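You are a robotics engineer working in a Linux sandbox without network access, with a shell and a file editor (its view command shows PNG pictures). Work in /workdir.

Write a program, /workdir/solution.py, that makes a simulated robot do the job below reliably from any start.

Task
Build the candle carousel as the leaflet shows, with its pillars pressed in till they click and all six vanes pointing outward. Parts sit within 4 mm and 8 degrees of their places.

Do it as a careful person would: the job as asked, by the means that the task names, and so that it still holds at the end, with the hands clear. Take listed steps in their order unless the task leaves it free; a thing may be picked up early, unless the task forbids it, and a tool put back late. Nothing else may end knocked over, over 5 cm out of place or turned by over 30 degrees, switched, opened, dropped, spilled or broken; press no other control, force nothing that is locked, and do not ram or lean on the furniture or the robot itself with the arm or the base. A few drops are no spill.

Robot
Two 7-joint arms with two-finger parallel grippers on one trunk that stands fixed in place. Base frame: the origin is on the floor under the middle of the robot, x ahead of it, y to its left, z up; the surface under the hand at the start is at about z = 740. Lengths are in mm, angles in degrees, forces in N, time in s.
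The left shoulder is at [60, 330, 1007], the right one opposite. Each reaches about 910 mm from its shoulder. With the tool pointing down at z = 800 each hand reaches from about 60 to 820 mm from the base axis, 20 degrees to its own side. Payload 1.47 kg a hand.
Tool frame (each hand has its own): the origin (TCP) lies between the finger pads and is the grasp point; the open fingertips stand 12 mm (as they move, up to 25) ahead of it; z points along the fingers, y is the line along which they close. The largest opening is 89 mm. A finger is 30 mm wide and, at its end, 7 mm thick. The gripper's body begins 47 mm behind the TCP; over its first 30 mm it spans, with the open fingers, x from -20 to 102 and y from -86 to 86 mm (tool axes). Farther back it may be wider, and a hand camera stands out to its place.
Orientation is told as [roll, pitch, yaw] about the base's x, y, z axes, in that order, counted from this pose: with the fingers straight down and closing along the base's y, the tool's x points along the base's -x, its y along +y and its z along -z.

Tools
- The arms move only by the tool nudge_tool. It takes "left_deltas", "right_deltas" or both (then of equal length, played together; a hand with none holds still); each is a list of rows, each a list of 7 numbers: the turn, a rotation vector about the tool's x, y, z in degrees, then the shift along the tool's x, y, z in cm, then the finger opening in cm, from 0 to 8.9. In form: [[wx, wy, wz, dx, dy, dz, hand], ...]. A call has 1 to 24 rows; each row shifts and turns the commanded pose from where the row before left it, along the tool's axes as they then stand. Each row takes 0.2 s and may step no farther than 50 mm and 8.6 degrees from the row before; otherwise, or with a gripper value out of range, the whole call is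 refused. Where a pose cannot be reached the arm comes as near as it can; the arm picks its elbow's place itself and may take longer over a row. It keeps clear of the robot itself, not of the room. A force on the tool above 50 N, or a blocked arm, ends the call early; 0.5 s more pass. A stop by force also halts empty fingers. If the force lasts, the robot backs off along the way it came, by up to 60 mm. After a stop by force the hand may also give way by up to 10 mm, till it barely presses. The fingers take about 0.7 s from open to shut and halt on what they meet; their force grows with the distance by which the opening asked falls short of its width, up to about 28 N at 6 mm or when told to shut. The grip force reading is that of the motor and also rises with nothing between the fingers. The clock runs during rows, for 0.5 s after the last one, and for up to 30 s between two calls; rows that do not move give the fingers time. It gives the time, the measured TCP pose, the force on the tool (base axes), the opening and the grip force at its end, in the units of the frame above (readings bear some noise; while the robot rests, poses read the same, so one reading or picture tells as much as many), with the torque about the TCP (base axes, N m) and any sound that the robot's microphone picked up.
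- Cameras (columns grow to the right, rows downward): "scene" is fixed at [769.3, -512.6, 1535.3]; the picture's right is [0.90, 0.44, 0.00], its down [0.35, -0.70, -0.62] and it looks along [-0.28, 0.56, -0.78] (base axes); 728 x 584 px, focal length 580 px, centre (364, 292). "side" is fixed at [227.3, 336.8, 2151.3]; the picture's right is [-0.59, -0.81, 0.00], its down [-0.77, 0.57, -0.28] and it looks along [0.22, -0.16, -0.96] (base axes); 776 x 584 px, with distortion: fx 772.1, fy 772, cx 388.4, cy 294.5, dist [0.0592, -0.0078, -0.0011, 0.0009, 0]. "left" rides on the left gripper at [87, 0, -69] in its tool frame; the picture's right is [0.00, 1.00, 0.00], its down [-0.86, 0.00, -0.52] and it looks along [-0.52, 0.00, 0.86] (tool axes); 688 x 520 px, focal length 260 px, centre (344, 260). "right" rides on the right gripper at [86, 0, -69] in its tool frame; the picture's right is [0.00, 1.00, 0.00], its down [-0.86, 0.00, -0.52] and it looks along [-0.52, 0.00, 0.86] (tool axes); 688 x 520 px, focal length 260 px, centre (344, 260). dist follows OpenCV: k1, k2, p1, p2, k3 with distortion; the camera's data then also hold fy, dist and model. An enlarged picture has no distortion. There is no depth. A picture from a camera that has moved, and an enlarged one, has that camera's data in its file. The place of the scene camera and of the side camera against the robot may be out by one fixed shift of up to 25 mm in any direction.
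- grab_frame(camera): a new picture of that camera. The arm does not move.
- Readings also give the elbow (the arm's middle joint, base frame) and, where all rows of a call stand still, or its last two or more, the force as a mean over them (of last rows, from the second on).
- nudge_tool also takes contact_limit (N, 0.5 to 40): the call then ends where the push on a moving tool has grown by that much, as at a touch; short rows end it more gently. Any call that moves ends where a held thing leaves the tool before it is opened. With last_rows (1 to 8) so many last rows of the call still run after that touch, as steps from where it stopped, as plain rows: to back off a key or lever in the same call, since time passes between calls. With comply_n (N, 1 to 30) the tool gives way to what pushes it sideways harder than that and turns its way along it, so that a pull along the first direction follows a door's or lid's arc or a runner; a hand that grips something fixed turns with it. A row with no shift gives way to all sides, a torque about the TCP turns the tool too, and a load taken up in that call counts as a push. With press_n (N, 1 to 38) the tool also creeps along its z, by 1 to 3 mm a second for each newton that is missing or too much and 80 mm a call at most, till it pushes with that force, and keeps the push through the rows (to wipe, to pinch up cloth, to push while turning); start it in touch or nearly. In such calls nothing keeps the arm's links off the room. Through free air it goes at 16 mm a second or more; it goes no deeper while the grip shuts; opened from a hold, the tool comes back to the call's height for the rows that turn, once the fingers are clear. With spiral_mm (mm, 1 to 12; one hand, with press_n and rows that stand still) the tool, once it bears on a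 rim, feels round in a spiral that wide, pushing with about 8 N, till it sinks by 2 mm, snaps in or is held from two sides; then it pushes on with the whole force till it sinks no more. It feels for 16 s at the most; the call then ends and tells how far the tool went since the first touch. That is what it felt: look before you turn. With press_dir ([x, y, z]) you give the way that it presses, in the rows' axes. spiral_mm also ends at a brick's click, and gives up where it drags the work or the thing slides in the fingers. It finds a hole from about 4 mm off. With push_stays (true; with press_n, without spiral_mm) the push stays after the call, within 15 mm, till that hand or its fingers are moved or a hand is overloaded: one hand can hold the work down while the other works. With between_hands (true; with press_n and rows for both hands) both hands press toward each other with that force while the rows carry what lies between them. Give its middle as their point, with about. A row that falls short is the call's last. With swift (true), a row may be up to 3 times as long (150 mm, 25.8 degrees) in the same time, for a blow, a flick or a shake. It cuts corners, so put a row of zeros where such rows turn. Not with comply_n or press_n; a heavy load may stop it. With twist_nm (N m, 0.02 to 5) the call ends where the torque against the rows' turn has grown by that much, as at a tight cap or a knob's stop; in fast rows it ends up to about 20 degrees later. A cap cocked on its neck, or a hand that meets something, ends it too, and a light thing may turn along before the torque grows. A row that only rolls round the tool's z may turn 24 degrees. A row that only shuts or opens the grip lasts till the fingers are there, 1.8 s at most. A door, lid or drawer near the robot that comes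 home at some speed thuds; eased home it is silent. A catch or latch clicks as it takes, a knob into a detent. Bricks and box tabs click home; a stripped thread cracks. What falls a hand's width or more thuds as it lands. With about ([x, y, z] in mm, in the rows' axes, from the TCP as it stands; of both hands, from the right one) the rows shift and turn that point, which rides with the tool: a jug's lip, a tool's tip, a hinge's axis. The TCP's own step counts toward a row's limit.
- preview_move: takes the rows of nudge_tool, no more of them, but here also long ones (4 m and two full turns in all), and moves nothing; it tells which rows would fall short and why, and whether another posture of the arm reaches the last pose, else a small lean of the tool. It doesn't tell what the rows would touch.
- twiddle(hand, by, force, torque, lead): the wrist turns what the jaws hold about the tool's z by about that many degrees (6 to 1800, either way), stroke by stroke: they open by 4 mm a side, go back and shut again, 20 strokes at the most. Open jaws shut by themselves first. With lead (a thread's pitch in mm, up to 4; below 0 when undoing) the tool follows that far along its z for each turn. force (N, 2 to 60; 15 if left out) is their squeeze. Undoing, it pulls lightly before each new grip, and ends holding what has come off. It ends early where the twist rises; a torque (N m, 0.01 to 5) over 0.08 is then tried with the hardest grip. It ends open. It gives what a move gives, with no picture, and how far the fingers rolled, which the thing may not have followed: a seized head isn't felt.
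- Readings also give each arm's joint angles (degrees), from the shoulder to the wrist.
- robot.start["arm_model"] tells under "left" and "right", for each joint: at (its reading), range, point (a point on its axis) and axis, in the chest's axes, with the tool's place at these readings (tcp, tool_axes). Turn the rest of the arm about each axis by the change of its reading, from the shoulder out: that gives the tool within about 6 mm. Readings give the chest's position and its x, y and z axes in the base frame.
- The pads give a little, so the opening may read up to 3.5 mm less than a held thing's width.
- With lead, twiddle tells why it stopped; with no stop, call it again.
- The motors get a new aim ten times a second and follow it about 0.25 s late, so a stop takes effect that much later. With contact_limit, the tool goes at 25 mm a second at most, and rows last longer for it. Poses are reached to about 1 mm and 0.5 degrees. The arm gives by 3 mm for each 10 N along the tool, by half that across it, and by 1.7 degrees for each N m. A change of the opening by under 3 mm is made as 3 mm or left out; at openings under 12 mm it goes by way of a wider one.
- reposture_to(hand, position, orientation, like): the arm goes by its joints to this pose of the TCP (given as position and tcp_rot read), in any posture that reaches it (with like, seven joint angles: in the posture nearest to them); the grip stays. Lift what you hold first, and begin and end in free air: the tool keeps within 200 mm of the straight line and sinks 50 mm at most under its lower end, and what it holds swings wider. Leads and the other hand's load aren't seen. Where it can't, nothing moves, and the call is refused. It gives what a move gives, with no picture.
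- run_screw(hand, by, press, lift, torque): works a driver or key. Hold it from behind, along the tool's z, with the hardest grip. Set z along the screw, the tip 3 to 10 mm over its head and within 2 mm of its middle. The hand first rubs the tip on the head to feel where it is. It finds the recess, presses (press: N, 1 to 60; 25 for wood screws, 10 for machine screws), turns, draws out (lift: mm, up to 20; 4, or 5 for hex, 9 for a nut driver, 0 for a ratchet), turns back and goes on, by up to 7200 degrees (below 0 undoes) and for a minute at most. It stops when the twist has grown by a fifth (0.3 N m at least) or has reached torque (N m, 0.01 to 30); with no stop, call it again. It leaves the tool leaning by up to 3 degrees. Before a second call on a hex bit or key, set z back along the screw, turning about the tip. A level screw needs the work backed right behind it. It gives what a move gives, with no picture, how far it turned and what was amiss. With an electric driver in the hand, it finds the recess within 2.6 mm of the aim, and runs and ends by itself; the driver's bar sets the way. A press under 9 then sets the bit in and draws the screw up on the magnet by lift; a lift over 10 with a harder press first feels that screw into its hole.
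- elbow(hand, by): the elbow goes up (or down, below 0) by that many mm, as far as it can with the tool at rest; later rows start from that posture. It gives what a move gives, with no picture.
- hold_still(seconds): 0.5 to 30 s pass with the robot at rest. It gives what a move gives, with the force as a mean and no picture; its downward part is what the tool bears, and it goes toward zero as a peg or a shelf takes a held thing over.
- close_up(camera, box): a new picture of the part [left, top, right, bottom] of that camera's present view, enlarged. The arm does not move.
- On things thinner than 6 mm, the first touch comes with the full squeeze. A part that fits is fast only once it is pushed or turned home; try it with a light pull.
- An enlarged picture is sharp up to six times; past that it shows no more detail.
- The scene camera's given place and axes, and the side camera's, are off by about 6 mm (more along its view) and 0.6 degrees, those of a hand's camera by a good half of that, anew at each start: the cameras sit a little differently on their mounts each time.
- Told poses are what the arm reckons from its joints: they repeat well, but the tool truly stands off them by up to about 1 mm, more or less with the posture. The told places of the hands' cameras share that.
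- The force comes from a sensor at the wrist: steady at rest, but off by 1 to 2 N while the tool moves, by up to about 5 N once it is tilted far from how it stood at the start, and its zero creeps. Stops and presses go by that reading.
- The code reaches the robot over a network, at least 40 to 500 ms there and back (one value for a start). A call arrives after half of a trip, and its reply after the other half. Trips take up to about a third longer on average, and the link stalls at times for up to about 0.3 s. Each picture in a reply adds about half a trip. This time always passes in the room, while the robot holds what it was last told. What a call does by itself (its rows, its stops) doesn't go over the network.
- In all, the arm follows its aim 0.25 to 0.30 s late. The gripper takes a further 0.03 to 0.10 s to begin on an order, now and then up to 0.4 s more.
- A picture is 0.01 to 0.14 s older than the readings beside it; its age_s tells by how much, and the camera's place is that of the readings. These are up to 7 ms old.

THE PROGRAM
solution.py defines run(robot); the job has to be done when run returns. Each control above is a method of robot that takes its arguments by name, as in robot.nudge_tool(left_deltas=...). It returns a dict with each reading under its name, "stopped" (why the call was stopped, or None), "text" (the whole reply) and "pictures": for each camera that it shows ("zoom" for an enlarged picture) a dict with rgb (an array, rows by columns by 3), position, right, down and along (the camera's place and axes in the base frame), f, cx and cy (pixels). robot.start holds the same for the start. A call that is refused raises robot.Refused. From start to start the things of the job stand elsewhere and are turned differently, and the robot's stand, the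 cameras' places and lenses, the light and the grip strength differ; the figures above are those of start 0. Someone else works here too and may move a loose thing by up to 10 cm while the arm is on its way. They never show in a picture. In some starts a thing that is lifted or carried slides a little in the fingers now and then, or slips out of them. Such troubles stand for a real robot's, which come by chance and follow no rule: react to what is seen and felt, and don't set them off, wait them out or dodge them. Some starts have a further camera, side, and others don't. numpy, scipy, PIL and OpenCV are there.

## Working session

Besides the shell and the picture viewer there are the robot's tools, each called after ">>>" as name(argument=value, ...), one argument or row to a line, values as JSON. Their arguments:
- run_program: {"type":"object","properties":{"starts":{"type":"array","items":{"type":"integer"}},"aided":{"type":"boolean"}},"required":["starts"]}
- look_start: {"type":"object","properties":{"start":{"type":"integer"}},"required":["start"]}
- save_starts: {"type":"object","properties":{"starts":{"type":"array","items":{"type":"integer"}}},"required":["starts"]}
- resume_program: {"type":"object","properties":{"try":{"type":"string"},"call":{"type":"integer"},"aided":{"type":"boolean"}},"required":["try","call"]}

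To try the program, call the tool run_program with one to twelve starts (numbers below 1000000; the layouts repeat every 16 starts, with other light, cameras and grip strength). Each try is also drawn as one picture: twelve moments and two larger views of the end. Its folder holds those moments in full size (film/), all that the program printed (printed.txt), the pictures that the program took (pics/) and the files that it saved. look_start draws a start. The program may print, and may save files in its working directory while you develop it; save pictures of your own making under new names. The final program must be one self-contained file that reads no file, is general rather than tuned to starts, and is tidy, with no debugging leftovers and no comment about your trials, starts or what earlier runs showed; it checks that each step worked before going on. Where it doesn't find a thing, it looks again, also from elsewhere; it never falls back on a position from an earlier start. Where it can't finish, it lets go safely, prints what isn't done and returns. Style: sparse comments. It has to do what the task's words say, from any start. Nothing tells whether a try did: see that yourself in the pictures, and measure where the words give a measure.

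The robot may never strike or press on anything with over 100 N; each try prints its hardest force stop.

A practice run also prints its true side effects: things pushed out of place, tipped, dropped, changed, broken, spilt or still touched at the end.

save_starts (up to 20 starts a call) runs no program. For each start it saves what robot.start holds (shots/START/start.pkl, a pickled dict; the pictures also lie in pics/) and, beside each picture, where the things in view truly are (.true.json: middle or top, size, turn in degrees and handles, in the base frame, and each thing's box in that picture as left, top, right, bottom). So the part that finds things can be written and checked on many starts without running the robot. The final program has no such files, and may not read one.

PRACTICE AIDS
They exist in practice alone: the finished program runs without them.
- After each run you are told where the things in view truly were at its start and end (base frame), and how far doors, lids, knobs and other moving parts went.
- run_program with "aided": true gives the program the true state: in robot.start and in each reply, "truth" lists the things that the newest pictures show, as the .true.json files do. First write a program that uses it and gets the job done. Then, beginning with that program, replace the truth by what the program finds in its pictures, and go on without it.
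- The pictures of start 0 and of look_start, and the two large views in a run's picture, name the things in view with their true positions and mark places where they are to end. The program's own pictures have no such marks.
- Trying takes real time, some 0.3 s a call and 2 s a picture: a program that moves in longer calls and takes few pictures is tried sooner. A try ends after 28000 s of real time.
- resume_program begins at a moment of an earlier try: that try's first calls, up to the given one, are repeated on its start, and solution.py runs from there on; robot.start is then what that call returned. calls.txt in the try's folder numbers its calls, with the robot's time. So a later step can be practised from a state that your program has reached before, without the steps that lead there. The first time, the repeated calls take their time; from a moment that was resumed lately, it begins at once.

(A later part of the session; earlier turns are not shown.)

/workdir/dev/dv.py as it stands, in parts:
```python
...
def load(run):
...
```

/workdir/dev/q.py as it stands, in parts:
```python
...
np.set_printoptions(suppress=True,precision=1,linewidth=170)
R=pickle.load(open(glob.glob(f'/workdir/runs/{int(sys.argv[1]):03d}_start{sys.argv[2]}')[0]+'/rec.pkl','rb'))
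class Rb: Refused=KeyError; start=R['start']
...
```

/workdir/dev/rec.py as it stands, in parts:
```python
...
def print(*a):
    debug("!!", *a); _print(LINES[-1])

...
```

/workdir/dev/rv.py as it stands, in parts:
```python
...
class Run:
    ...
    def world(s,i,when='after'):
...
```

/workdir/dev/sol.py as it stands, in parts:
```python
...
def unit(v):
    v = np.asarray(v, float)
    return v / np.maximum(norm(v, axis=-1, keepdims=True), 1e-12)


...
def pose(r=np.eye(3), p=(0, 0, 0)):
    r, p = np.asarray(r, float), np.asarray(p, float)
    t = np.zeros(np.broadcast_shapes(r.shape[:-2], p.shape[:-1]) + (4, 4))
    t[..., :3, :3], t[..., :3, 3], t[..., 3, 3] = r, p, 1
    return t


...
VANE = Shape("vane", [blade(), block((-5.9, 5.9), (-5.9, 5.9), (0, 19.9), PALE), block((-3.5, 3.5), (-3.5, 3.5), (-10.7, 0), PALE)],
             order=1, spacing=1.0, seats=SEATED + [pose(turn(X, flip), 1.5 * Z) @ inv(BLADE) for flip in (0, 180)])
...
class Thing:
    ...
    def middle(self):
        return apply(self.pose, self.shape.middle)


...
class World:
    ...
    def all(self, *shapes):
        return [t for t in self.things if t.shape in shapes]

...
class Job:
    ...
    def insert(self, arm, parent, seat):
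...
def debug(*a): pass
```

>>> run_program(
  starts=[24,26,20,21,23,25],
)

```text
start 24: the program ran to its end; ended at 1239 s after 696 calls; force stops 0; side effects: none; picture: runs/019_start24/film.png
truly, at the start (base frame, mm): carousel base middle [465.0, 51.0, 758.0], turned -82.0 degrees; green turntable middle [532.0, 284.0, 823.0], turned -90.0 degrees; red toadstool middle [338.0, 467.0, 772.0], turned -90.0 degrees; red toadstool middle [338.0, 409.0, 772.0], turned -90.0 degrees; red toadstool middle [298.0, 410.0, 763.0], turned 79.0 degrees; carousel top plate middle [513.0, 428.0, 777.0], turned -90.0 degrees; red fan hub middle [435.0, 306.0, 774.0], turned 89.0 degrees; fan vane middle [328.0, -208.0, 763.0], turned -98.0 degrees; fan vane middle [313.0, -322.0, 763.0], turned -98.0 degrees; fan vane middle [398.0, -217.0, 763.0], turned -98.0 degrees; fan vane middle [379.0, -410.0, 755.0], turned 39.0 degrees; fan vane middle [467.0, -227.0, 763.0], turned -98.0 degrees; fan vane middle [407.0, -138.0, 752.0], turned 168.0 degrees; thin red candle middle [398.0, 467.0, 779.0], turned -90.0 degrees; thin red candle middle [398.0, 409.0, 779.0], turned -90.0 degrees; thin red candle middle [333.0, 299.0, 779.0], turned -90.0 degrees
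truly, at the end (base frame, mm): carousel base middle [465.0, 51.0, 758.0], turned -82.0 degrees; green turntable middle [465.0, 51.0, 827.0], turned -131.0 degrees; red toadstool middle [439.0, 42.0, 787.0], turned 154.0 degrees; red toadstool middle [486.0, 33.0, 787.0], turned -148.0 degrees; red toadstool middle [471.0, 79.0, 787.0], turned 139.0 degrees; carousel top plate middle [464.0, 51.0, 876.0], turned 8.0 degrees; red fan hub middle [465.0, 51.0, 913.0], turned -128.0 degrees; fan vane middle [505.0, 102.0, 912.0], turned 52.0 degrees; fan vane middle [425.0, 1.0, 912.0], turned -128.0 degrees; fan vane middle [488.0, -9.0, 912.0], turned -68.0 degrees; fan vane middle [529.0, 42.0, 912.0], turned -8.0 degrees; fan vane middle [402.0, 61.0, 912.0], turned 172.0 degrees; fan vane middle [442.0, 111.0, 912.0], turned 111.0 degrees; thin red candle middle [478.0, -36.0, 797.0], turned -164.0 degrees; thin red candle middle [378.0, 38.0, 797.0], turned 93.0 degrees; thin red candle middle [453.0, 138.0, 797.0], turned 83.0 degrees
 252.1 c149 p26 !! Setback: the toadstool is no longer where it was
1239.4 c696 p112 !! The carousel is built.
cpu 162 pics 113 mem 479

start 26: the program ran to its end; ended at 1477 s after 763 calls; force stops 0; side effects: none; picture: runs/019_start26/film.png
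truly, at the start (base frame, mm): carousel base middle [524.0, 11.0, 758.0], turned -99.0 degrees; green turntable middle [577.0, 236.0, 823.0], turned -97.0 degrees; red toadstool middle [405.0, 440.0, 772.0], turned -97.0 degrees; red toadstool middle [363.0, 424.0, 763.0], turned -106.0 degrees; red toadstool middle [317.0, 267.0, 763.0], turned -52.0 degrees; carousel top plate middle [574.0, 382.0, 777.0], turned -97.0 degrees; red fan hub middle [445.0, 219.0, 774.0], turned -94.0 degrees; fan vane middle [336.0, -151.0, 755.0], turned -53.0 degrees; fan vane middle [449.0, -415.0, 755.0], turned 110.0 degrees; fan vane middle [431.0, -204.0, 763.0], turned -92.0 degrees; fan vane middle [428.0, -319.0, 763.0], turned -92.0 degrees; fan vane middle [336.0, -290.0, 755.0], turned 13.0 degrees; fan vane middle [498.0, -321.0, 763.0], turned -92.0 degrees; thin red candle middle [465.0, 433.0, 779.0], turned -97.0 degrees; thin red candle middle [458.0, 376.0, 779.0], turned -97.0 degrees; thin red candle middle [381.0, 274.0, 779.0], turned -97.0 degrees
truly, at the end (base frame, mm): carousel base middle [524.0, 11.0, 758.0], turned -99.0 degrees; green turntable middle [525.0, 11.0, 827.0], turned -121.0 degrees; red toadstool middle [500.0, -3.0, 788.0], turned 69.0 degrees; red toadstool middle [525.0, 39.0, 787.0], turned -49.0 degrees; red toadstool middle [548.0, -3.0, 787.0], turned -80.0 degrees; carousel top plate middle [524.0, 11.0, 876.0], turned -9.0 degrees; red fan hub middle [525.0, 11.0, 913.0], turned -145.0 degrees; fan vane middle [472.0, -25.0, 909.0], turned -145.0 degrees; fan vane middle [519.0, 75.0, 913.0], turned 94.0 degrees; fan vane middle [530.0, -53.0, 911.0], turned -85.0 degrees; fan vane middle [576.0, 47.0, 891.0], turned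 2.0 degrees; fan vane middle [583.0, -16.0, 914.0], turned -25.0 degrees; fan vane middle [467.0, 39.0, 910.0], turned 154.0 degrees; thin red candle middle [538.0, 98.0, 797.0], turned -86.0 degrees; thin red candle middle [611.0, -2.0, 797.0], turned -65.0 degrees; thin red candle middle [510.0, -76.0, 797.0], turned 165.0 degrees
1222.5 c626 p103 !! Setback: a vane is not in its place
1256.7 c647 p108 !! Setback: no way to grasp a vane as it seems to lie
1274.6 c656 p110 !! Setback: no way to grasp a vane as it seems to lie
1287.7 c664 p112 !! Setback: no way to grasp a vane as it seems to lie
1301.7 c672 p114 !! Setback: no way to grasp a vane as it seems to lie
1395.0 c726 p124 !! Setback: no way to grasp a vane as it seems to lie
1429.4 c737 p126 !! Setback: no way to grasp a vane as it seems to lie
1442.5 c745 p128 !! Setback: no way to grasp a vane as it seems to lie
1455.6 c753 p130 !! Setback: no way to grasp a vane as it seems to lie
1468.2 c761 p132 !! Setback: no way to grasp a vane as it seems to lie
1476.4 c763 p132 !! Not done: vane (1 not in place, 0 not clicked)
cpu 227 pics 133 mem 506

start 20: the program ran to its end; ended at 1446 s after 668 calls; force stops 0; side effects: none; picture: runs/019_start20/film.png
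truly, at the start (base frame, mm): carousel base middle [639.0, -51.0, 758.0], turned -94.0 degrees; green turntable middle [717.0, 153.0, 823.0], turned -98.0 degrees; red toadstool middle [553.0, 418.0, 750.0], turned 2.0 degrees; red toadstool middle [541.0, 302.0, 772.0], turned -98.0 degrees; red toadstool middle [533.0, 245.0, 772.0], turned -98.0 degrees; carousel top plate middle [717.0, 299.0, 777.0], turned -98.0 degrees; red fan hub middle [609.0, 146.0, 774.0], turned 3.0 degrees; fan vane middle [519.0, -207.0, 755.0], turned -29.0 degrees; fan vane middle [605.0, -460.0, 755.0], turned 48.0 degrees; fan vane middle [598.0, -256.0, 763.0], turned -96.0 degrees; fan vane middle [587.0, -370.0, 763.0], turned -96.0 degrees; fan vane middle [668.0, -262.0, 763.0], turned -96.0 degrees; fan vane middle [657.0, -377.0, 763.0], turned -96.0 degrees; thin red candle middle [608.0, 352.0, 779.0], turned -98.0 degrees; thin red candle middle [600.0, 294.0, 779.0], turned -98.0 degrees; thin red candle middle [522.0, 194.0, 779.0], turned -98.0 degrees
truly, at the end (base frame, mm): carousel base middle [639.0, -51.0, 758.0], turned -94.0 degrees; green turntable middle [639.0, -51.0, 827.0], turned -126.0 degrees; red toadstool middle [642.0, -23.0, 787.0], turned -113.0 degrees; red toadstool middle [661.0, -67.0, 787.0], turned -20.0 degrees; red toadstool middle [613.0, -63.0, 787.0], turned -177.0 degrees; carousel top plate middle [639.0, -52.0, 876.0], turned -94.0 degrees; red fan hub middle [639.0, -51.0, 913.0], turned -32.0 degrees; fan vane middle [582.0, -82.0, 912.0], turned -152.0 degrees; fan vane middle [693.0, -85.0, 912.0], turned -32.0 degrees; fan vane middle [641.0, 13.0, 912.0], turned 88.0 degrees; fan vane middle [584.0, -17.0, 912.0],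 turned 148.0 degrees; fan vane middle [696.0, -21.0, 912.0], turned 28.0 degrees; fan vane middle [637.0, -115.0, 912.0], turned -92.0 degrees; thin red candle middle [551.0, -45.0, 797.0], turned -5.0 degrees; thin red candle middle [645.0, 36.0, 797.0], turned 114.0 degrees; thin red candle middle [727.0, -57.0, 797.0], turned -169.0 degrees
 276.9 c131 p22 !! Setback: the toadstool has to be grasped in another way
1445.9 c668 p105 !! The carousel is built.
cpu 262 pics 106 mem 493

start 21: the program ran to its end; ended at 1507 s after 677 calls; force stops 0; side effects: none; picture: runs/019_start21/film.png
truly, at the start (base frame, mm): carousel base middle [588.0, 35.0, 758.0], turned -104.0 degrees; green turntable middle [656.0, 277.0, 823.0], turned -84.0 degrees; red toadstool middle [410.0, 243.0, 750.0], turned -88.0 degrees; red toadstool middle [392.0, 389.0, 750.0], turned -96.0 degrees; red toadstool middle [417.0, 185.0, 763.0], turned 122.0 degrees; carousel top plate middle [621.0, 418.0, 777.0], turned -84.0 degrees; red fan hub middle [538.0, 274.0, 774.0], turned -84.0 degrees; fan vane middle [436.0, -218.0, 755.0], turned -38.0 degrees; fan vane middle [432.0, -361.0, 755.0], turned -61.0 degrees; fan vane middle [526.0, -196.0, 763.0], turned -88.0 degrees; fan vane middle [531.0, -311.0, 763.0], turned -88.0 degrees; fan vane middle [596.0, -194.0, 763.0], turned -88.0 degrees; fan vane middle [601.0, -308.0, 763.0], turned -88.0 degrees; thin red candle middle [502.0, 443.0, 779.0], turned -84.0 degrees; thin red candle middle [508.0, 385.0, 779.0], turned -84.0 degrees; thin red candle middle [457.0, 269.0, 779.0], turned -84.0 degrees
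truly, at the end (base frame, mm): carousel base middle [588.0, 35.0, 758.0], turned -104.0 degrees; green turntable middle [588.0, 35.0, 827.0], turned -66.0 degrees; red toadstool middle [565.0, 51.0, 787.0], turned 36.0 degrees; red toadstool middle [613.0, 47.0, 787.0], turned -17.0 degrees; red toadstool middle [585.0, 7.0, 787.0], turned -170.0 degrees; carousel top plate middle [588.0, 34.0, 876.0], turned 166.0 degrees; red fan hub middle [588.0, 35.0, 913.0], turned 173.0 degrees; fan vane middle [524.0, 42.0, 912.0], turned 173.0 degrees; fan vane middle [550.0, -17.0, 912.0], turned -127.0 degrees; fan vane middle [652.0, 27.0, 912.0], turned -7.0 degrees; fan vane middle [627.0, 86.0, 912.0], turned 53.0 degrees; fan vane middle [563.0, 94.0, 912.0], turned 113.0 degrees; fan vane middle [614.0, -24.0, 912.0], turned -67.0 degrees; thin red candle middle [566.0, -50.0, 797.0], turned -114.0 degrees; thin red candle middle [610.0, 120.0, 797.0], turned 76.0 degrees; thin red candle middle [673.0, 13.0, 797.0], turned 131.0 degrees
1507.2 c677 p103 !! The carousel is built.
cpu 180 pics 104 mem 445

start 23: the program ran to its end; ended at 1208 s after 643 calls; force stops 0; side effects: none; picture: runs/019_start23/film.png
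truly, at the start (base frame, mm): carousel base middle [444.0, 97.0, 758.0], turned -113.0 degrees; green turntable middle [555.0, 338.0, 823.0], turned -90.0 degrees; red toadstool middle [395.0, 568.0, 763.0], turned -47.0 degrees; red toadstool middle [327.0, 569.0, 763.0], turned -73.0 degrees; red toadstool middle [275.0, 399.0, 763.0], turned -119.0 degrees; carousel top plate middle [535.0, 482.0, 777.0], turned -90.0 degrees; red fan hub middle [438.0, 348.0, 774.0], turned -90.0 degrees; fan vane middle [358.0, -154.0, 763.0], turned -83.0 degrees; fan vane middle [325.0, -289.0, 750.0], turned 77.0 degrees; fan vane middle [428.0, -145.0, 763.0], turned -83.0 degrees; fan vane middle [442.0, -259.0, 763.0], turned -83.0 degrees; fan vane middle [497.0, -136.0, 763.0], turned -83.0 degrees; fan vane middle [512.0, -250.0, 763.0], turned -83.0 degrees; thin red candle middle [420.0, 520.0, 779.0], turned -90.0 degrees; thin red candle middle [420.0, 462.0, 779.0], turned -90.0 degrees; thin red candle middle [356.0, 352.0, 779.0], turned -90.0 degrees
truly, at the end (base frame, mm): carousel base middle [444.0, 97.0, 758.0], turned -113.0 degrees; green turntable middle [444.0, 97.0, 827.0], turned 118.0 degrees; red toadstool middle [446.0, 125.0, 787.0], turned -113.0 degrees; red toadstool middle [468.0, 82.0, 787.0], turned 179.0 degrees; red toadstool middle [419.0, 84.0, 787.0], turned 175.0 degrees; carousel top plate middle [444.0, 97.0, 876.0], turned 157.0 degrees; red fan hub middle [444.0, 97.0, 913.0], turned 169.0 degrees; fan vane middle [402.0, 49.0, 912.0], turned -131.0 degrees; fan vane middle [507.0, 84.0, 912.0], turned -11.0 degrees; fan vane middle [487.0, 145.0, 912.0], turned 49.0 degrees; fan vane middle [424.0, 158.0, 912.0], turned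 109.0 degrees; fan vane middle [381.0, 109.0, 912.0], turned 169.0 degrees; fan vane middle [465.0, 36.0, 912.0], turned -71.0 degrees; thin red candle middle [480.0, 178.0, 797.0], turned -115.0 degrees; thin red candle middle [364.0, 132.0, 797.0], turned -20.0 degrees; thin red candle middle [409.0, 17.0, 797.0], turned 169.0 degrees
1208.1 c643 p106 !! The carousel is built.
cpu 142 pics 107 mem 468

start 25: the program ran to its end; ended at 1385 s after 677 calls; force stops 0; side effects: none; picture: runs/019_start25/film.png
truly, at the start (base frame, mm): carousel base middle [504.0, 135.0, 758.0], turned -87.0 degrees; green turntable middle [566.0, 321.0, 823.0], turned -93.0 degrees; red toadstool middle [410.0, 570.0, 750.0], turned 171.0 degrees; red toadstool middle [316.0, 507.0, 763.0], turned 25.0 degrees; red toadstool middle [317.0, 295.0, 763.0], turned 127.0 degrees; carousel top plate middle [554.0, 465.0, 777.0], turned -93.0 degrees; red fan hub middle [449.0, 337.0, 774.0], turned -93.0 degrees; fan vane middle [339.0, -58.0, 752.0], turned 15.0 degrees; fan vane middle [350.0, -250.0, 763.0], turned -97.0 degrees; fan vane middle [434.0, -144.0, 763.0], turned -97.0 degrees; fan vane middle [420.0, -258.0, 763.0], turned -97.0 degrees; fan vane middle [503.0, -153.0, 763.0], turned -97.0 degrees; fan vane middle [489.0, -267.0, 763.0], turned -97.0 degrees; thin red candle middle [441.0, 510.0, 779.0], turned -93.0 degrees; thin red candle middle [438.0, 452.0, 779.0], turned -93.0 degrees; thin red candle middle [368.0, 346.0, 779.0], turned -93.0 degrees
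truly, at the end (base frame, mm): carousel base middle [504.0, 135.0, 758.0], turned -87.0 degrees; green turntable middle [504.0, 135.0, 827.0], turned -20.0 degrees; red toadstool middle [522.0, 113.0, 787.0], turned -173.0 degrees; red toadstool middle [477.0, 130.0, 787.0], turned -99.0 degrees; red toadstool middle [514.0, 161.0, 787.0], turned -18.0 degrees; carousel top plate middle [504.0, 134.0, 876.0], turned 93.0 degrees; red fan hub middle [504.0, 135.0, 913.0], turned 148.0 degrees; fan vane middle [447.0, 104.0, 912.0], turned -152.0 degrees; fan vane middle [506.0, 199.0, 912.0], turned 88.0 degrees; fan vane middle [450.0, 168.0, 912.0], turned 148.0 degrees; fan vane middle [502.0, 70.0, 912.0], turned -92.0 degrees; fan vane middle [561.0, 164.0, 912.0], turned 27.0 degrees; fan vane middle [559.0, 101.0, 912.0], turned -32.0 degrees; thin red candle middle [508.0, 47.0, 797.0], turned 114.0 degrees; thin red candle middle [416.0, 131.0, 797.0], turned 101.0 degrees; thin red candle middle [500.0, 223.0, 797.0], turned -15.0 degrees
 234.7 c124 p22 !! Setback: the toadstool has to be grasped in another way
1384.7 c677 p108 !! The carousel is built.
cpu 180 pics 109 mem 436
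```

```bash
cd /workdir; mkdir -p keep; for d in runs/019*; do mkdir -p keep/$(basename $d); cp -r $d/pics keep/$(basename $d)/; done; du -sh keep; awk '$1>1100 && $1<1300' runs/019_start26/debug.txt | cut -c1-170; grep -n "STOP\|heard" runs/019_start26/debug.txt | head -20
```

```text
337M	keep
1103.7 c562 p93 down 0 True -0.94 [ 0.3 -0.5  0.1] [0. 0. 0.] [  0.7  -0.  -11.6]
1108.4 c566 p94 carousel 0.72 [-0.1 -0.  -0.3] [0.1 0.  0.1]
1108.4 c566 p94 rotor hub 0.80 [-0.  -0.  -0.1] [ 0.3 -3.4 -0.2] 1
1108.4 c566 p94 hub 1 [-0.  -0.  -0.1] [ 0.3 -3.4 -0.2]
1108.4 c566 p94 check 0.66 [ 0.3 -0.5  0.5] [-1.4  0.2 -0.6]
1108.4 c566 p94 PLAN vane left 6.09 12.00 [ 426. -172.  800.   -0.  -23.  178.] False
1123.5 c573 p95 pick vane 0.90 [-0.8 -0.3  0.2] [ 0.5  1.3 -0.1]
1128.7 c574 p95 close False 0.68
1129.9 c575 p95 width 11.90 [0.5 2.3 0.2]
1132.0 c576 p95 seating left 3.33
1136.3 c580 p96 carousel 0.68 [ 0.3 -0.6 -0.4] [ 0.1 -0.1  0. ]
1136.3 c580 p96 rotor hub 0.67 [-0.1 -0.1  0.1] [-0.1 -3.  -1.1] 1
1136.3 c580 p96 hub 1 [-0.1 -0.1  0.1] [-0.1 -3.  -1.1]
1152.3 c588 p97 held 0.79 [-0.   0.1 -1.2] [0.  1.3 0.2] 2
1166.1 c592 p97 down 0 True -0.57 [ 0.   1.1 -0.3] [0. 0. 0.] [  1.   -0.5 -11.2]
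1170.5 c596 p98 carousel 0.72 [ 0.2 -0.2 -0.5] [ 0.1 -0.  -0. ]
1170.5 c596 p98 rotor hub 0.75 [-0.  -0.3  0.1] [ 1.7 -1.4  0.2] 1
1170.5 c596 p98 hub 1 [-0.  -0.3  0.1] [ 1.7 -1.4  0.2]
1170.5 c596 p98 check 0.73 [ 0.2 -0.2  0.9] [2.1 0.2 0.6]
1170.5 c596 p98 PLAN vane left 7.41 12.00 [ 429. -286.  795.  -30.    2.   89.] False
1177.8 c600 p99 pick vane 0.88 [ 0.3 -0.   0.2] [ 0.3  0.  -0.4]
1182.2 c601 p99 close False 0.90
1183.4 c602 p99 width 11.90 [ 0.5  0.9 -0.5]
1185.5 c603 p99 seating left 4.22
1194.1 c608 p100 carousel 0.80 [-0.3  0.5 -0.6] [ 0.2 -0.   0. ]
1194.1 c608 p100 rotor hub 0.73 [ 0.2 -0.2  0.1] [ 2.2 -1.7 -0.1] 1
1194.1 c608 p100 hub 1 [ 0.2 -0.2  0.1] [ 2.2 -1.7 -0.1]
1194.1 c608 p100 held 0.73 [0.1 0.2 4.1] [-0.2  0.3  0.4] 1
1203.6 c612 p100 down 0 True 2.71 [0.4 1.2 0.7] [0. 0. 0.] [ 0.1 -0.7 -8. ]
1206.7 c613 p100 on 0.67 [1.  1.6 7.8]
1212.2 c617 p101 carousel 0.79 [-0.  -0.1 -0.6] [ 0.2 -0.  -0.1]
1212.2 c617 p101 rotor hub 0.85 [ 0.8  0.9 -0. ] [ 2.4 -1.8 -0.2] 1
1212.2 c617 p101 hub 1 [ 0.8  0.9 -0. ] [ 2.4 -1.8 -0.2]
1212.2 c617 p101 check 0.15 [-0.   0.1  0.1] [-0.4 -0.  -0.1]
1222.5 c626 p103 carousel 0.73 [ 0.2  0.7 -0.6] [0.2 0.  0. ]
1222.5 c626 p103 rotor hub 0.79 [0.8 1.  0.1] [ 2.8 -2.2 -0.5] 1
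1222.5 c626 p103 hub 1 [0.8 1.  0.1] [ 2.8 -2.2 -0.5]
1222.5 c626 p103 check 0.15 [-0.  0. -0.] [-0.2 -0.5  0.1]
1222.5 c626 p103 !! Setback: a vane is not in its place
1256.7 c647 p108 !! Setback: no way to grasp a vane as it seems to lie
1274.6 c656 p110 !! Setback: no way to grasp a vane as it seems to lie
1287.7 c664 p112 !! Setback: no way to grasp a vane as it seems to lie
144: 565.6 c291 p50 heard snap
150: 579.4 c299 p51 heard snap
156: 592.7 c307 p52 heard snap
162: 604.6 c314 p53 heard snap
```

```bash
cd /workdir/dev; python3 rv.py 19 26 99 100b 100 100p 101 102p; python3 - <<'EOF'
from rv import *
r=Run(19,26)
for i in range(600,618):
    n,kw,rep,_=r.log[i]
    print(i+1,n,{k:(v if 'deltas' not in k else len(v)) for k,v in kw.items()},rep.get('left_position'),rep.get('left_tcp_rot'),rep.get('left_force'),rep.get('left_grip_width'),(rep.get('stopped') or '')[:40],rep.get('heard'))
EOF
```

```text
601 nudge_tool {'left_deltas': 16, 'contact_limit': 4.0} [429.4, -286.1, 794.2] [1.0, 29.4, 88.3] [0.6, 0.6, -0.5] 20.9  None
602 nudge_tool {'left_deltas': 1} [429.0, -286.2, 794.4] [1.0, 29.4, 88.3] [0.5, 0.9, -0.5] 11.9  None
603 nudge_tool {'left_deltas': 7} [428.7, -286.6, 826.2] [1.0, 29.4, 88.3] [0.4, 0.5, -0.8] 11.9  None
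604 elbow {'hand': 'left', 'by': 11.101062724632584} [429.1, -286.3, 826.5] [0.9, 29.4, 88.3] [0.3, 0.8, -1.0] 11.9  None
605 preview_move {'left_deltas': 24} None None None None  None
606 nudge_tool {'left_deltas': 24} [544.7, 25.3, 993.7] [0.2, 32.1, -145.1] [0.2, 1.1, -0.4] 11.9  None
607 hold_still {'seconds': 0.5} [544.6, 25.1, 993.6] [0.2, 32.1, -145.2] [0.3, 1.0, -0.2] 11.9  None
608 close_up {'camera': 'left', 'box': [182, 175, 498, 415]} None None None None  None
609 nudge_tool {'left_deltas': 4, 'contact_limit': 5.0} [544.7, 25.7, 973.2] [0.2, 32.8, -144.4] [0.6, 1.3, 0.0] 11.9  None
610 nudge_tool {'left_deltas': 3, 'contact_limit': 5.0} [545.0, 26.6, 963.6] [0.2, 32.7, -144.4] [0.1, 1.0, -0.4] 11.9  None
611 hold_still {'seconds': 0.5} [545.1, 26.4, 964.0] [0.2, 32.7, -144.4] [0.1, 0.9, -0.2] 11.9  None
612 nudge_tool {'left_deltas': 21, 'contact_limit': 3.0} [545.0, 25.3, 951.8] [0.2, 32.7, -144.4] [0.4, 1.2, 0.7] 11.9 stopped in row 17 (left hand): the force None
613 nudge_tool {'left_deltas': 12, 'contact_limit': 9.0} [545.9, 25.4, 949.8] [0.6, 32.9, -144.2] [1.0, 1.6, 7.8] 11.9  None
614 nudge_tool {'left_deltas': 1} [546.3, 25.7, 950.8] [0.5, 33.0, -144.2] [0.2, 0.9, -0.4] 15.8  None
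615 nudge_tool {'left_deltas': 7} [524.7, 11.5, 983.0] [-0.1, 32.5, -144.6] [0.3, 0.6, -0.6] 15.8  None
616 hold_still {'seconds': 0.5} [525.0, 11.6, 982.8] [-0.1, 32.5, -144.5] [0.4, 0.9, -0.5] 15.8  None
617 close_up {'camera': 'left', 'box': [186, 157, 495, 390]} None None None None  None
618 preview_move {'left_deltas': 4} None None None None  None
```

View /workdir/v/a.png

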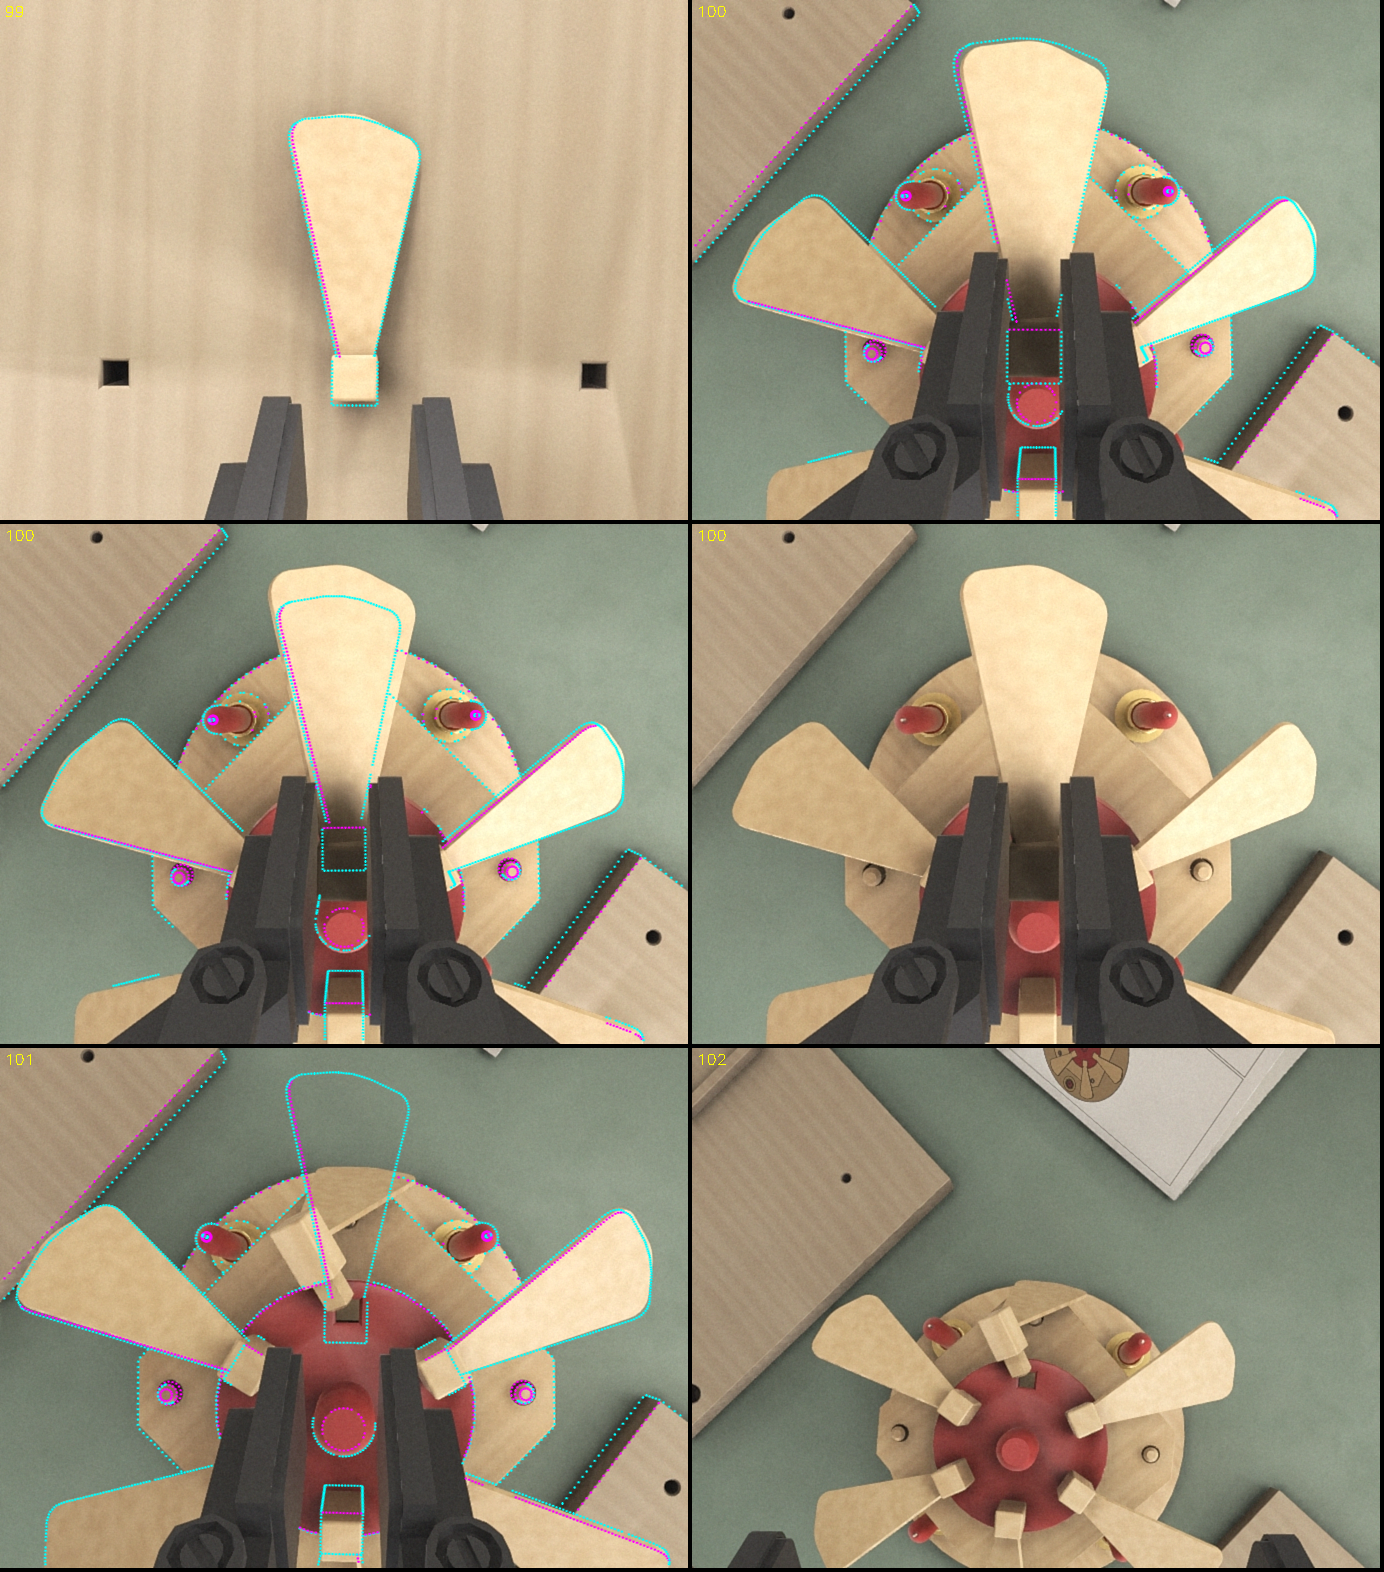

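```bash
cd /workdir/dev; python3 - <<'EOF'
from rv import *
r=Run(19,26)
for i in (611,612,613):
    n,kw,rep,_=r.log[i]; print(np.array(kw['left_deltas'])[:,3:6].sum(0)*10, {k:v for k,v in rep.items() if not k.startswith('right') and 'joint' not in k and 'chest' not in k})
for i in range(104,133):
    w=r.world(i); l=[t for t in w.all(VANE) if not t.parent]
    w2=r.R['shots'][i]['before']
    print(i,r.R['shots'][i]['side'],[(t.middle.round(),t.pose[:3,2].round(2),t.pose[:3,0].round(2)) for t in l])
EOF
python3 rv.py 19 26 104 105 106 107 108 110
```

```text
[-10.34   0.34  16.97] {'stopped': "stopped in row 17 (left hand): the force on the tool changed by as much as was asked; the commanded pose now lies on the row's line, as far along as the tool got", 'clock': 1203.6, 'left_position': [545.0, 25.3, 951.8], 'left_tcp_rot': [0.2, 32.7, -144.4], 'left_force': [0.4, 1.2, 0.7], 'left_wrist_torque': [-0.13, -0.05, -0.06], 'left_grip_width': 11.9, 'left_grip_force': 24.8, 'left_elbow': [127.9, 212.9, 1272.2], 'stopped in row 17 (left hand)': "the force on the tool changed by as much as was asked; the commanded pose now lies on the row's line, as far along as the tool got"}
[-4.17 -0.02  6.49] {'stopped': None, 'clock': 1206.7, 'left_position': [545.9, 25.4, 949.8], 'left_tcp_rot': [0.6, 32.9, -144.2], 'left_force': [1.0, 1.6, 7.8], 'left_wrist_torque': [-0.02, -0.06, -0.04], 'left_grip_width': 11.9, 'left_grip_force': 25.3, 'left_elbow': [127.9, 211.9, 1272.0]}
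[0. 0. 0.] {'stopped': None, 'clock': 1208.8, 'left_position': [546.3, 25.7, 950.8], 'left_tcp_rot': [0.5, 33.0, -144.2], 'left_force': [0.2, 0.9, -0.4], 'left_mean force': [0.31, 0.89, 0.03], 'left_wrist_torque': [-0.11, -0.03, -0.05], 'left_grip_width': 15.8, 'left_grip_force': 0.0, 'left_elbow': [127.9, 211.9, 1272.0]}
104 left []
105 left []
106 left []
107 left []
108 left [(array([756., 151., 778.]), array([ 0.7 ,  0.59, -0.39]), array([-0.71,  0.62, -0.33]))]
109 left []
110 left [(array([755., 155., 776.]), array([-0.42,  0.1 ,  0.9 ]), array([-0.28, -0.96, -0.02]))]
111 left []
112 left [(array([763., 150., 770.]), array([-0.29,  0.29,  0.91]), array([-0.56, -0.83,  0.09]))]
113 left []
114 left [(array([766., 161., 760.]), array([-0.37, -0.6 ,  0.71]), array([-0.84,  0.54,  0.02]))]
115 left []
116 left []
117 left [(array([766., 147., 756.]), array([-0.05,  0.02,  1.  ]), array([-0.93, -0.36, -0.04]))]
118 right [(array([766., 147., 756.]), array([-0.05,  0.02,  1.  ]), array([-0.93, -0.36, -0.04]))]
119 left [(array([766., 147., 756.]), array([-0.05,  0.02,  1.  ]), array([-0.93, -0.36, -0.04]))]
120 left [(array([766., 147., 756.]), array([-0.05,  0.02,  1.  ]), array([-0.93, -0.36, -0.04]))]
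121 left [(array([766., 147., 756.]), array([-0.05,  0.02,  1.  ]), array([-0.93, -0.36, -0.04]))]
122 right [(array([766., 147., 756.]), array([-0.05,  0.02,  1.  ]), array([-0.93, -0.36, -0.04]))]
123 right [(array([766., 147., 756.]), array([-0.05,  0.02,  1.  ]), array([-0.93, -0.36, -0.04]))]
124 right [(array([766., 137., 746.]), array([ 0., -0.,  1.]), array([-0.94,  0.34,  0.  ]))]
125 left []
126 left [(array([768., 173., 747.]), array([0.12, 0.59, 0.8 ]), array([ 0.95,  0.18, -0.27]))]
127 left []
128 left [(array([764., 151., 763.]), array([-0.19, -0.08,  0.98]), array([-0.87, -0.45, -0.21]))]
129 left []
130 left [(array([761., 153., 765.]), array([-0.06, -0.18,  0.98]), array([-0.8 , -0.58, -0.15]))]
131 left []
132 left [(array([762., 153., 763.]), array([-0.04, -0.21,  0.98]), array([-0.8 , -0.58, -0.16]))]
```

View /workdir/v/a.png

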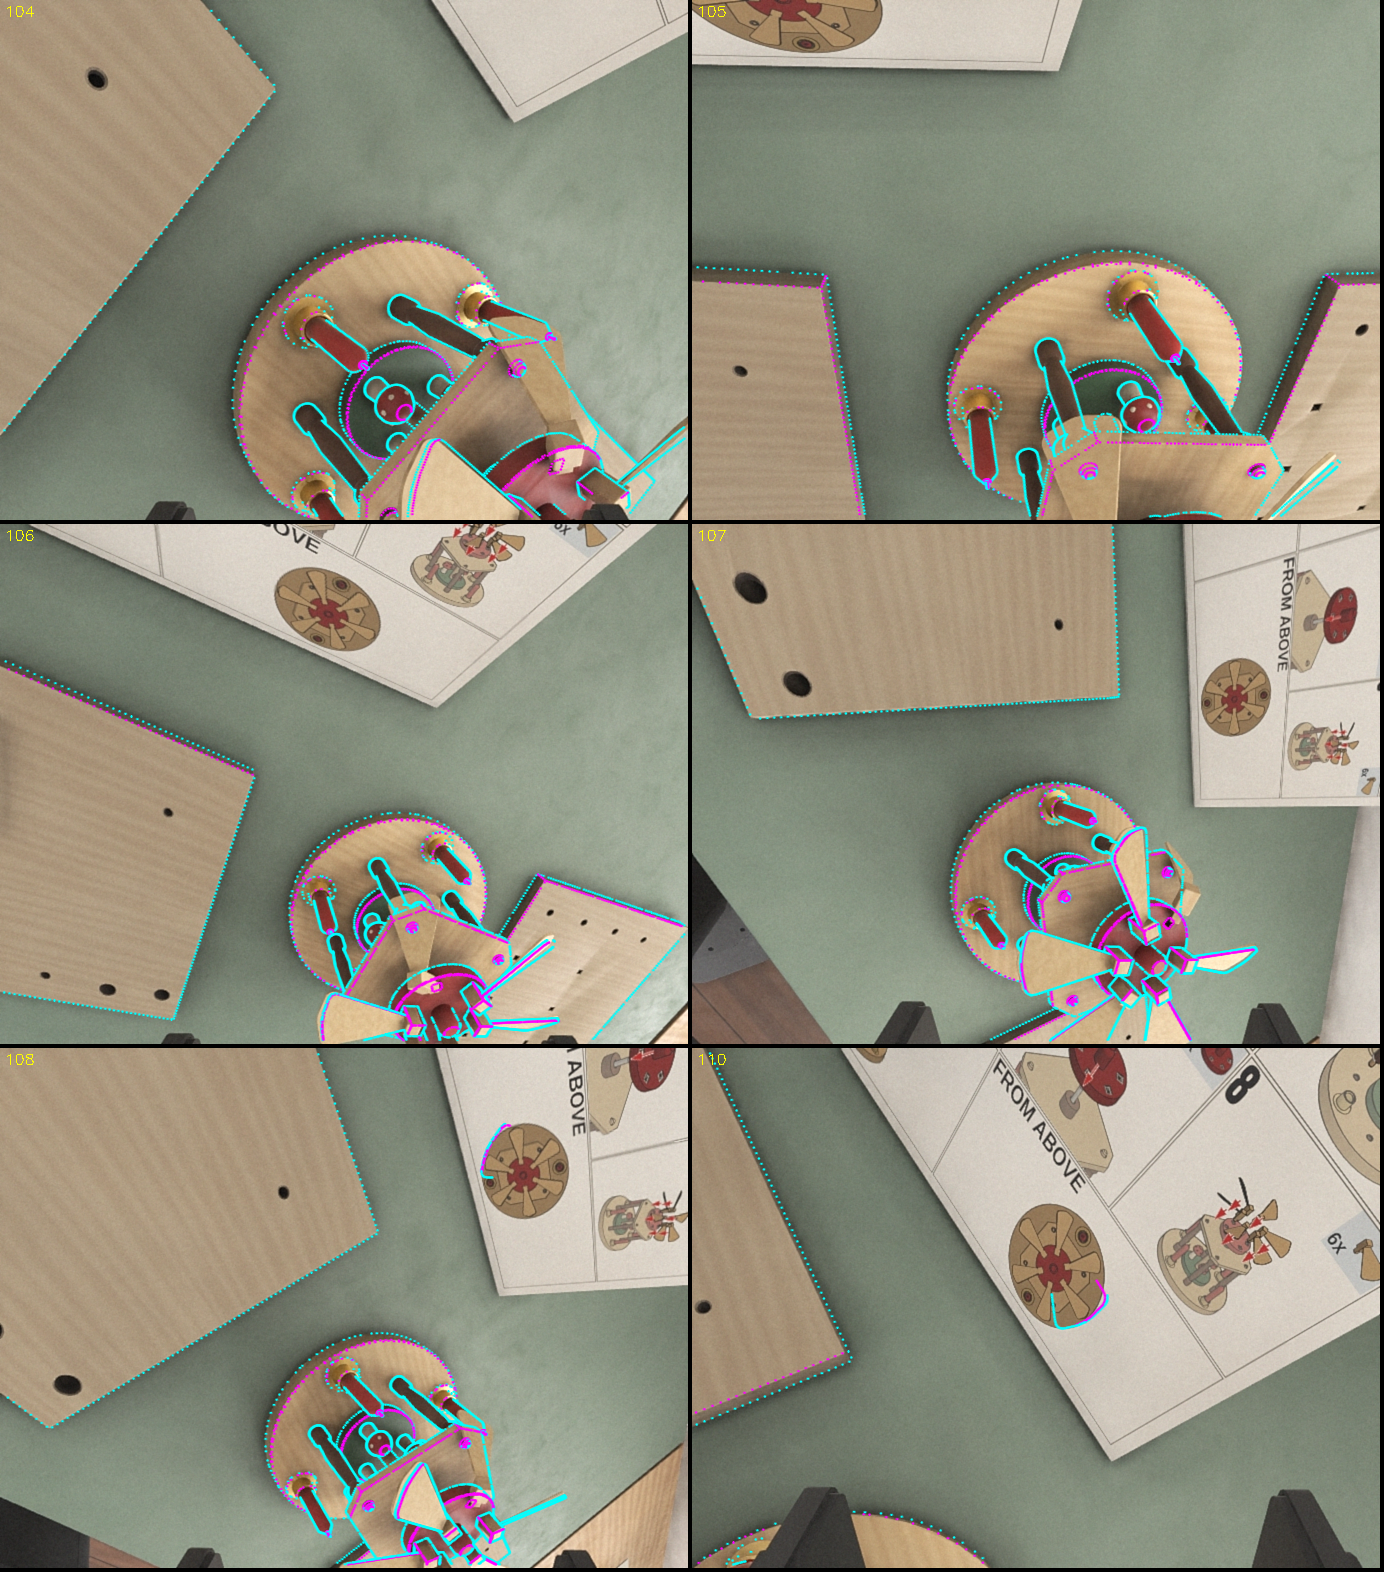

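```bash
cd /workdir; cat > dev/t22.py <<'EOF'
import glob,re,pickle,sys,numpy as np
sys.path.insert(0,'/workdir/dev')
from sol import *
np.set_printoptions(suppress=True,precision=1,linewidth=170)
rows=[]
for d in sorted(glob.glob('/workdir/runs/01[6-9]*')+glob.glob('/workdir/runs/02*')):
    try: R=pickle.load(open(d+'/rec.pkl','rb'))
    except Exception: continue
    name='';cur=None
    for l in open(d+'/debug.txt'):
        w=l.replace('[',' ').replace(']',' ').split()
        if len(w)<4: continue
        if w[3]=='PLAN': name=w[4]
        if name!=sys.argv[1]: continue
        if w[3]=='held': held=(float(w[7]),int(w[-1]) if w[-1] in '12' else 0)
        if w[3]=='down':
            p=int(w[2][1:]); st=R['shots'][p].get('after') or R['shots'][p]['before']
            lean=0;n=0
            if name=='vane':
                hub=next(s for s in st if s[0]=='hub'); v=next(s for s in st if s[4]); n=sum(s[0]=='vane' and s[2] is not None for s in st)
                out=unit((v[1][:3,3]-hub[1][:3,3])*(1,1,0)); lean=np.degrees(hub[1][:3,2]@out)
            cur=[d[-11:],n,round(lean,1),held,int(w[4]),float(w[6]),None,None]; rows.append(cur)
        if w[3]=='on' and cur: cur[6]=float(w[4]),float(w[7])
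        if w[3]=='check' and cur and cur[7] is None: cur[7]=float(w[4]),float(w[7])
ok=[r for r in rows if r[6] is None and r[5]<1.5]
a=np.array([(r[2],r[5]) for r in ok]); print(len(rows),len(ok),np.percentile(a[:,1],[0,5,25,50,75,95,100]))
for lo in range(-6,6,2):
    m=(a[:,0]>=lo)&(a[:,0]<lo+2)
    if m.any(): print(lo,m.sum(),np.percentile(a[m,1],[0,25,50,75,100]))
for r in rows:
    if r not in ok or r[5]>0.6: print(r)
EOF
python3 dev/t22.py vane
```

```text
133 102 [-3.7 -2.5 -1.6 -1.1 -0.5  0.6  1.3]
-6 1 [-2.4 -2.4 -2.4 -2.4 -2.4]
-4 29 [-3.7 -1.5 -0.9 -0.3  0.6]
-2 52 [-3.1 -1.7 -1.2 -0.5  1.3]
0 16 [-2.2 -1.3 -1.1 -0.6 -0.2]
2 4 [-1.6 -1.5 -1.3 -0.6  1. ]
['/016_start0', 1, np.float64(2.2), (-0.1, 0), 0, 1.91, (0.08, 7.2), (0.65, -0.2)]
['/016_start0', 2, np.float64(-3.6), (0.2, 0), 0, 5.97, (-2.02, 6.7), (0.91, 1.4)]
['/016_start0', 3, np.float64(-1.9), (-0.1, 0), 0, 1.15, None, (0.92, 1.0)]
['/016_start0', 4, np.float64(-2.5), (-0.2, 0), 0, 7.19, (1.62, 2.3), (0.93, 0.3)]
['/016_start0', 5, np.float64(-2.1), (0.4, 0), 0, 5.63, (-2.38, 4.1), (0.88, 0.2)]
['016_start11', 5, np.float64(-4.4), (0.4, 0), 0, 1.97, (-4.19, 1.4), (0.94, 0.6)]
['/016_start5', 5, np.float64(-3.7), (0.0, 0), 0, 5.68, (-0.54, 6.7), (0.9, -0.1)]
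['/016_start7', 0, np.float64(-0.4), (-0.9, 0), 0, 2.44, (-2.08, 5.9), (0.61, 0.4)]
['/016_start7', 5, np.float64(-2.5), (0.2, 0), 0, 6.21, (-2.8, 3.5), (0.85, 0.0)]
['017_start12', 4, np.float64(-2.1), (-0.1, 1), 0, 6.64, (-2.34, 4.0), (0.66, 0.8)]
['017_start13', 3, np.float64(-1.8), (-2.7, 2), 0, 0.73, None, (0.94, 0.8)]
['017_start13', 4, np.float64(-1.5), (0.2, 1), 0, 4.4, (-1.9, 5.8), (0.69, 0.6)]
['017_start14', 3, np.float64(-3.5), (0.1, 1), 0, 4.98, (-2.21, 4.2), (0.89, 0.5)]
['017_start14', 5, np.float64(-3.7), (0.0, 1), 0, 4.81, (-2.02, 5.4), (0.84, 0.5)]
['017_start15', 3, np.float64(-0.4), (-1.8, 2), 0, 1.26, None, (0.77, 0.9)]
['/017_start9', 2, np.float64(-2.8), (0.2, 1), 0, 6.47, (3.89, 2.9), (0.57, 2.8)]
['/017_start9', 5, np.float64(-1.9), (0.5, 1), 0, 7.89, (7.08, 3.1), None]
['/017_start9', 5, np.float64(-1.9), (0.5, 1), 1, 7.45, (5.73, 2.3), None]
['018_start17', 1, np.float64(-3.6), (0.2, 1), 0, 5.22, (4.6, 1.7), None]
['018_start17', 1, np.float64(-3.6), (0.2, 1), 1, 5.21, (1.35, 0.2), (0.94, 1.9)]
['018_start17', 2, np.float64(-0.1), (-0.2, 1), 0, 5.93, (-1.85, 4.4), (0.7, -0.4)]
['018_start17', 3, np.float64(-3.5), (-0.4, 1), 0, 4.29, (-2.95, 3.0), (0.82, 0.8)]
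['018_start17', 5, np.float64(-2.9), (-0.4, 2), 0, 6.16, (-1.83, 4.9), (0.91, -0.0)]
['018_start19', 2, np.float64(-2.3), (-0.9, 1), 0, 5.66, (-2.54, 3.7), (0.74, -0.7)]
['018_start19', 3, np.float64(0.1), (-1.4, 2), 0, 6.17, (-1.54, 4.4), (0.77, 1.4)]
['018_start22', 2, np.float64(1.2), (0.1, 1), 0, 7.01, (4.17, 5.1), None]
['018_start24', 0, np.float64(0.2), (0.0, 1), 0, 2.43, (-0.95, 5.2), (0.83, -2.0)]
['018_start24', 2, np.float64(-3.3), (-0.1, 1), 0, 4.6, (-1.7, 5.1), (0.91, 1.4)]
['019_start20', 4, np.float64(-1.5), (-0.6, 1), 0, 5.73, (-1.45, 2.8), (0.86, 1.2)]
['019_start21', 1, np.float64(2.0), (-2.0, 2), 0, 0.99, None, (0.86, 0.3)]
['019_start21', 3, np.float64(3.3), (-0.0, 1), 0, 8.82, (7.73, 3.6), None]
['019_start21', 3, np.float64(3.3), (-0.0, 1), 1, 8.99, (7.81, 3.2), None]
['019_start23', 0, np.float64(-0.4), (-1.3, 1), 0, 2.8, (-1.24, 7.8), (0.86, 0.1)]
['019_start25', 4, np.float64(-1.0), (-0.1, 2), 0, 6.72, (-1.35, 5.7), (0.91, -0.0)]
['019_start26', 5, np.float64(-2.9), (4.1, 1), 0, 2.71, (0.67, 7.8), (0.15, 0.1)]
```

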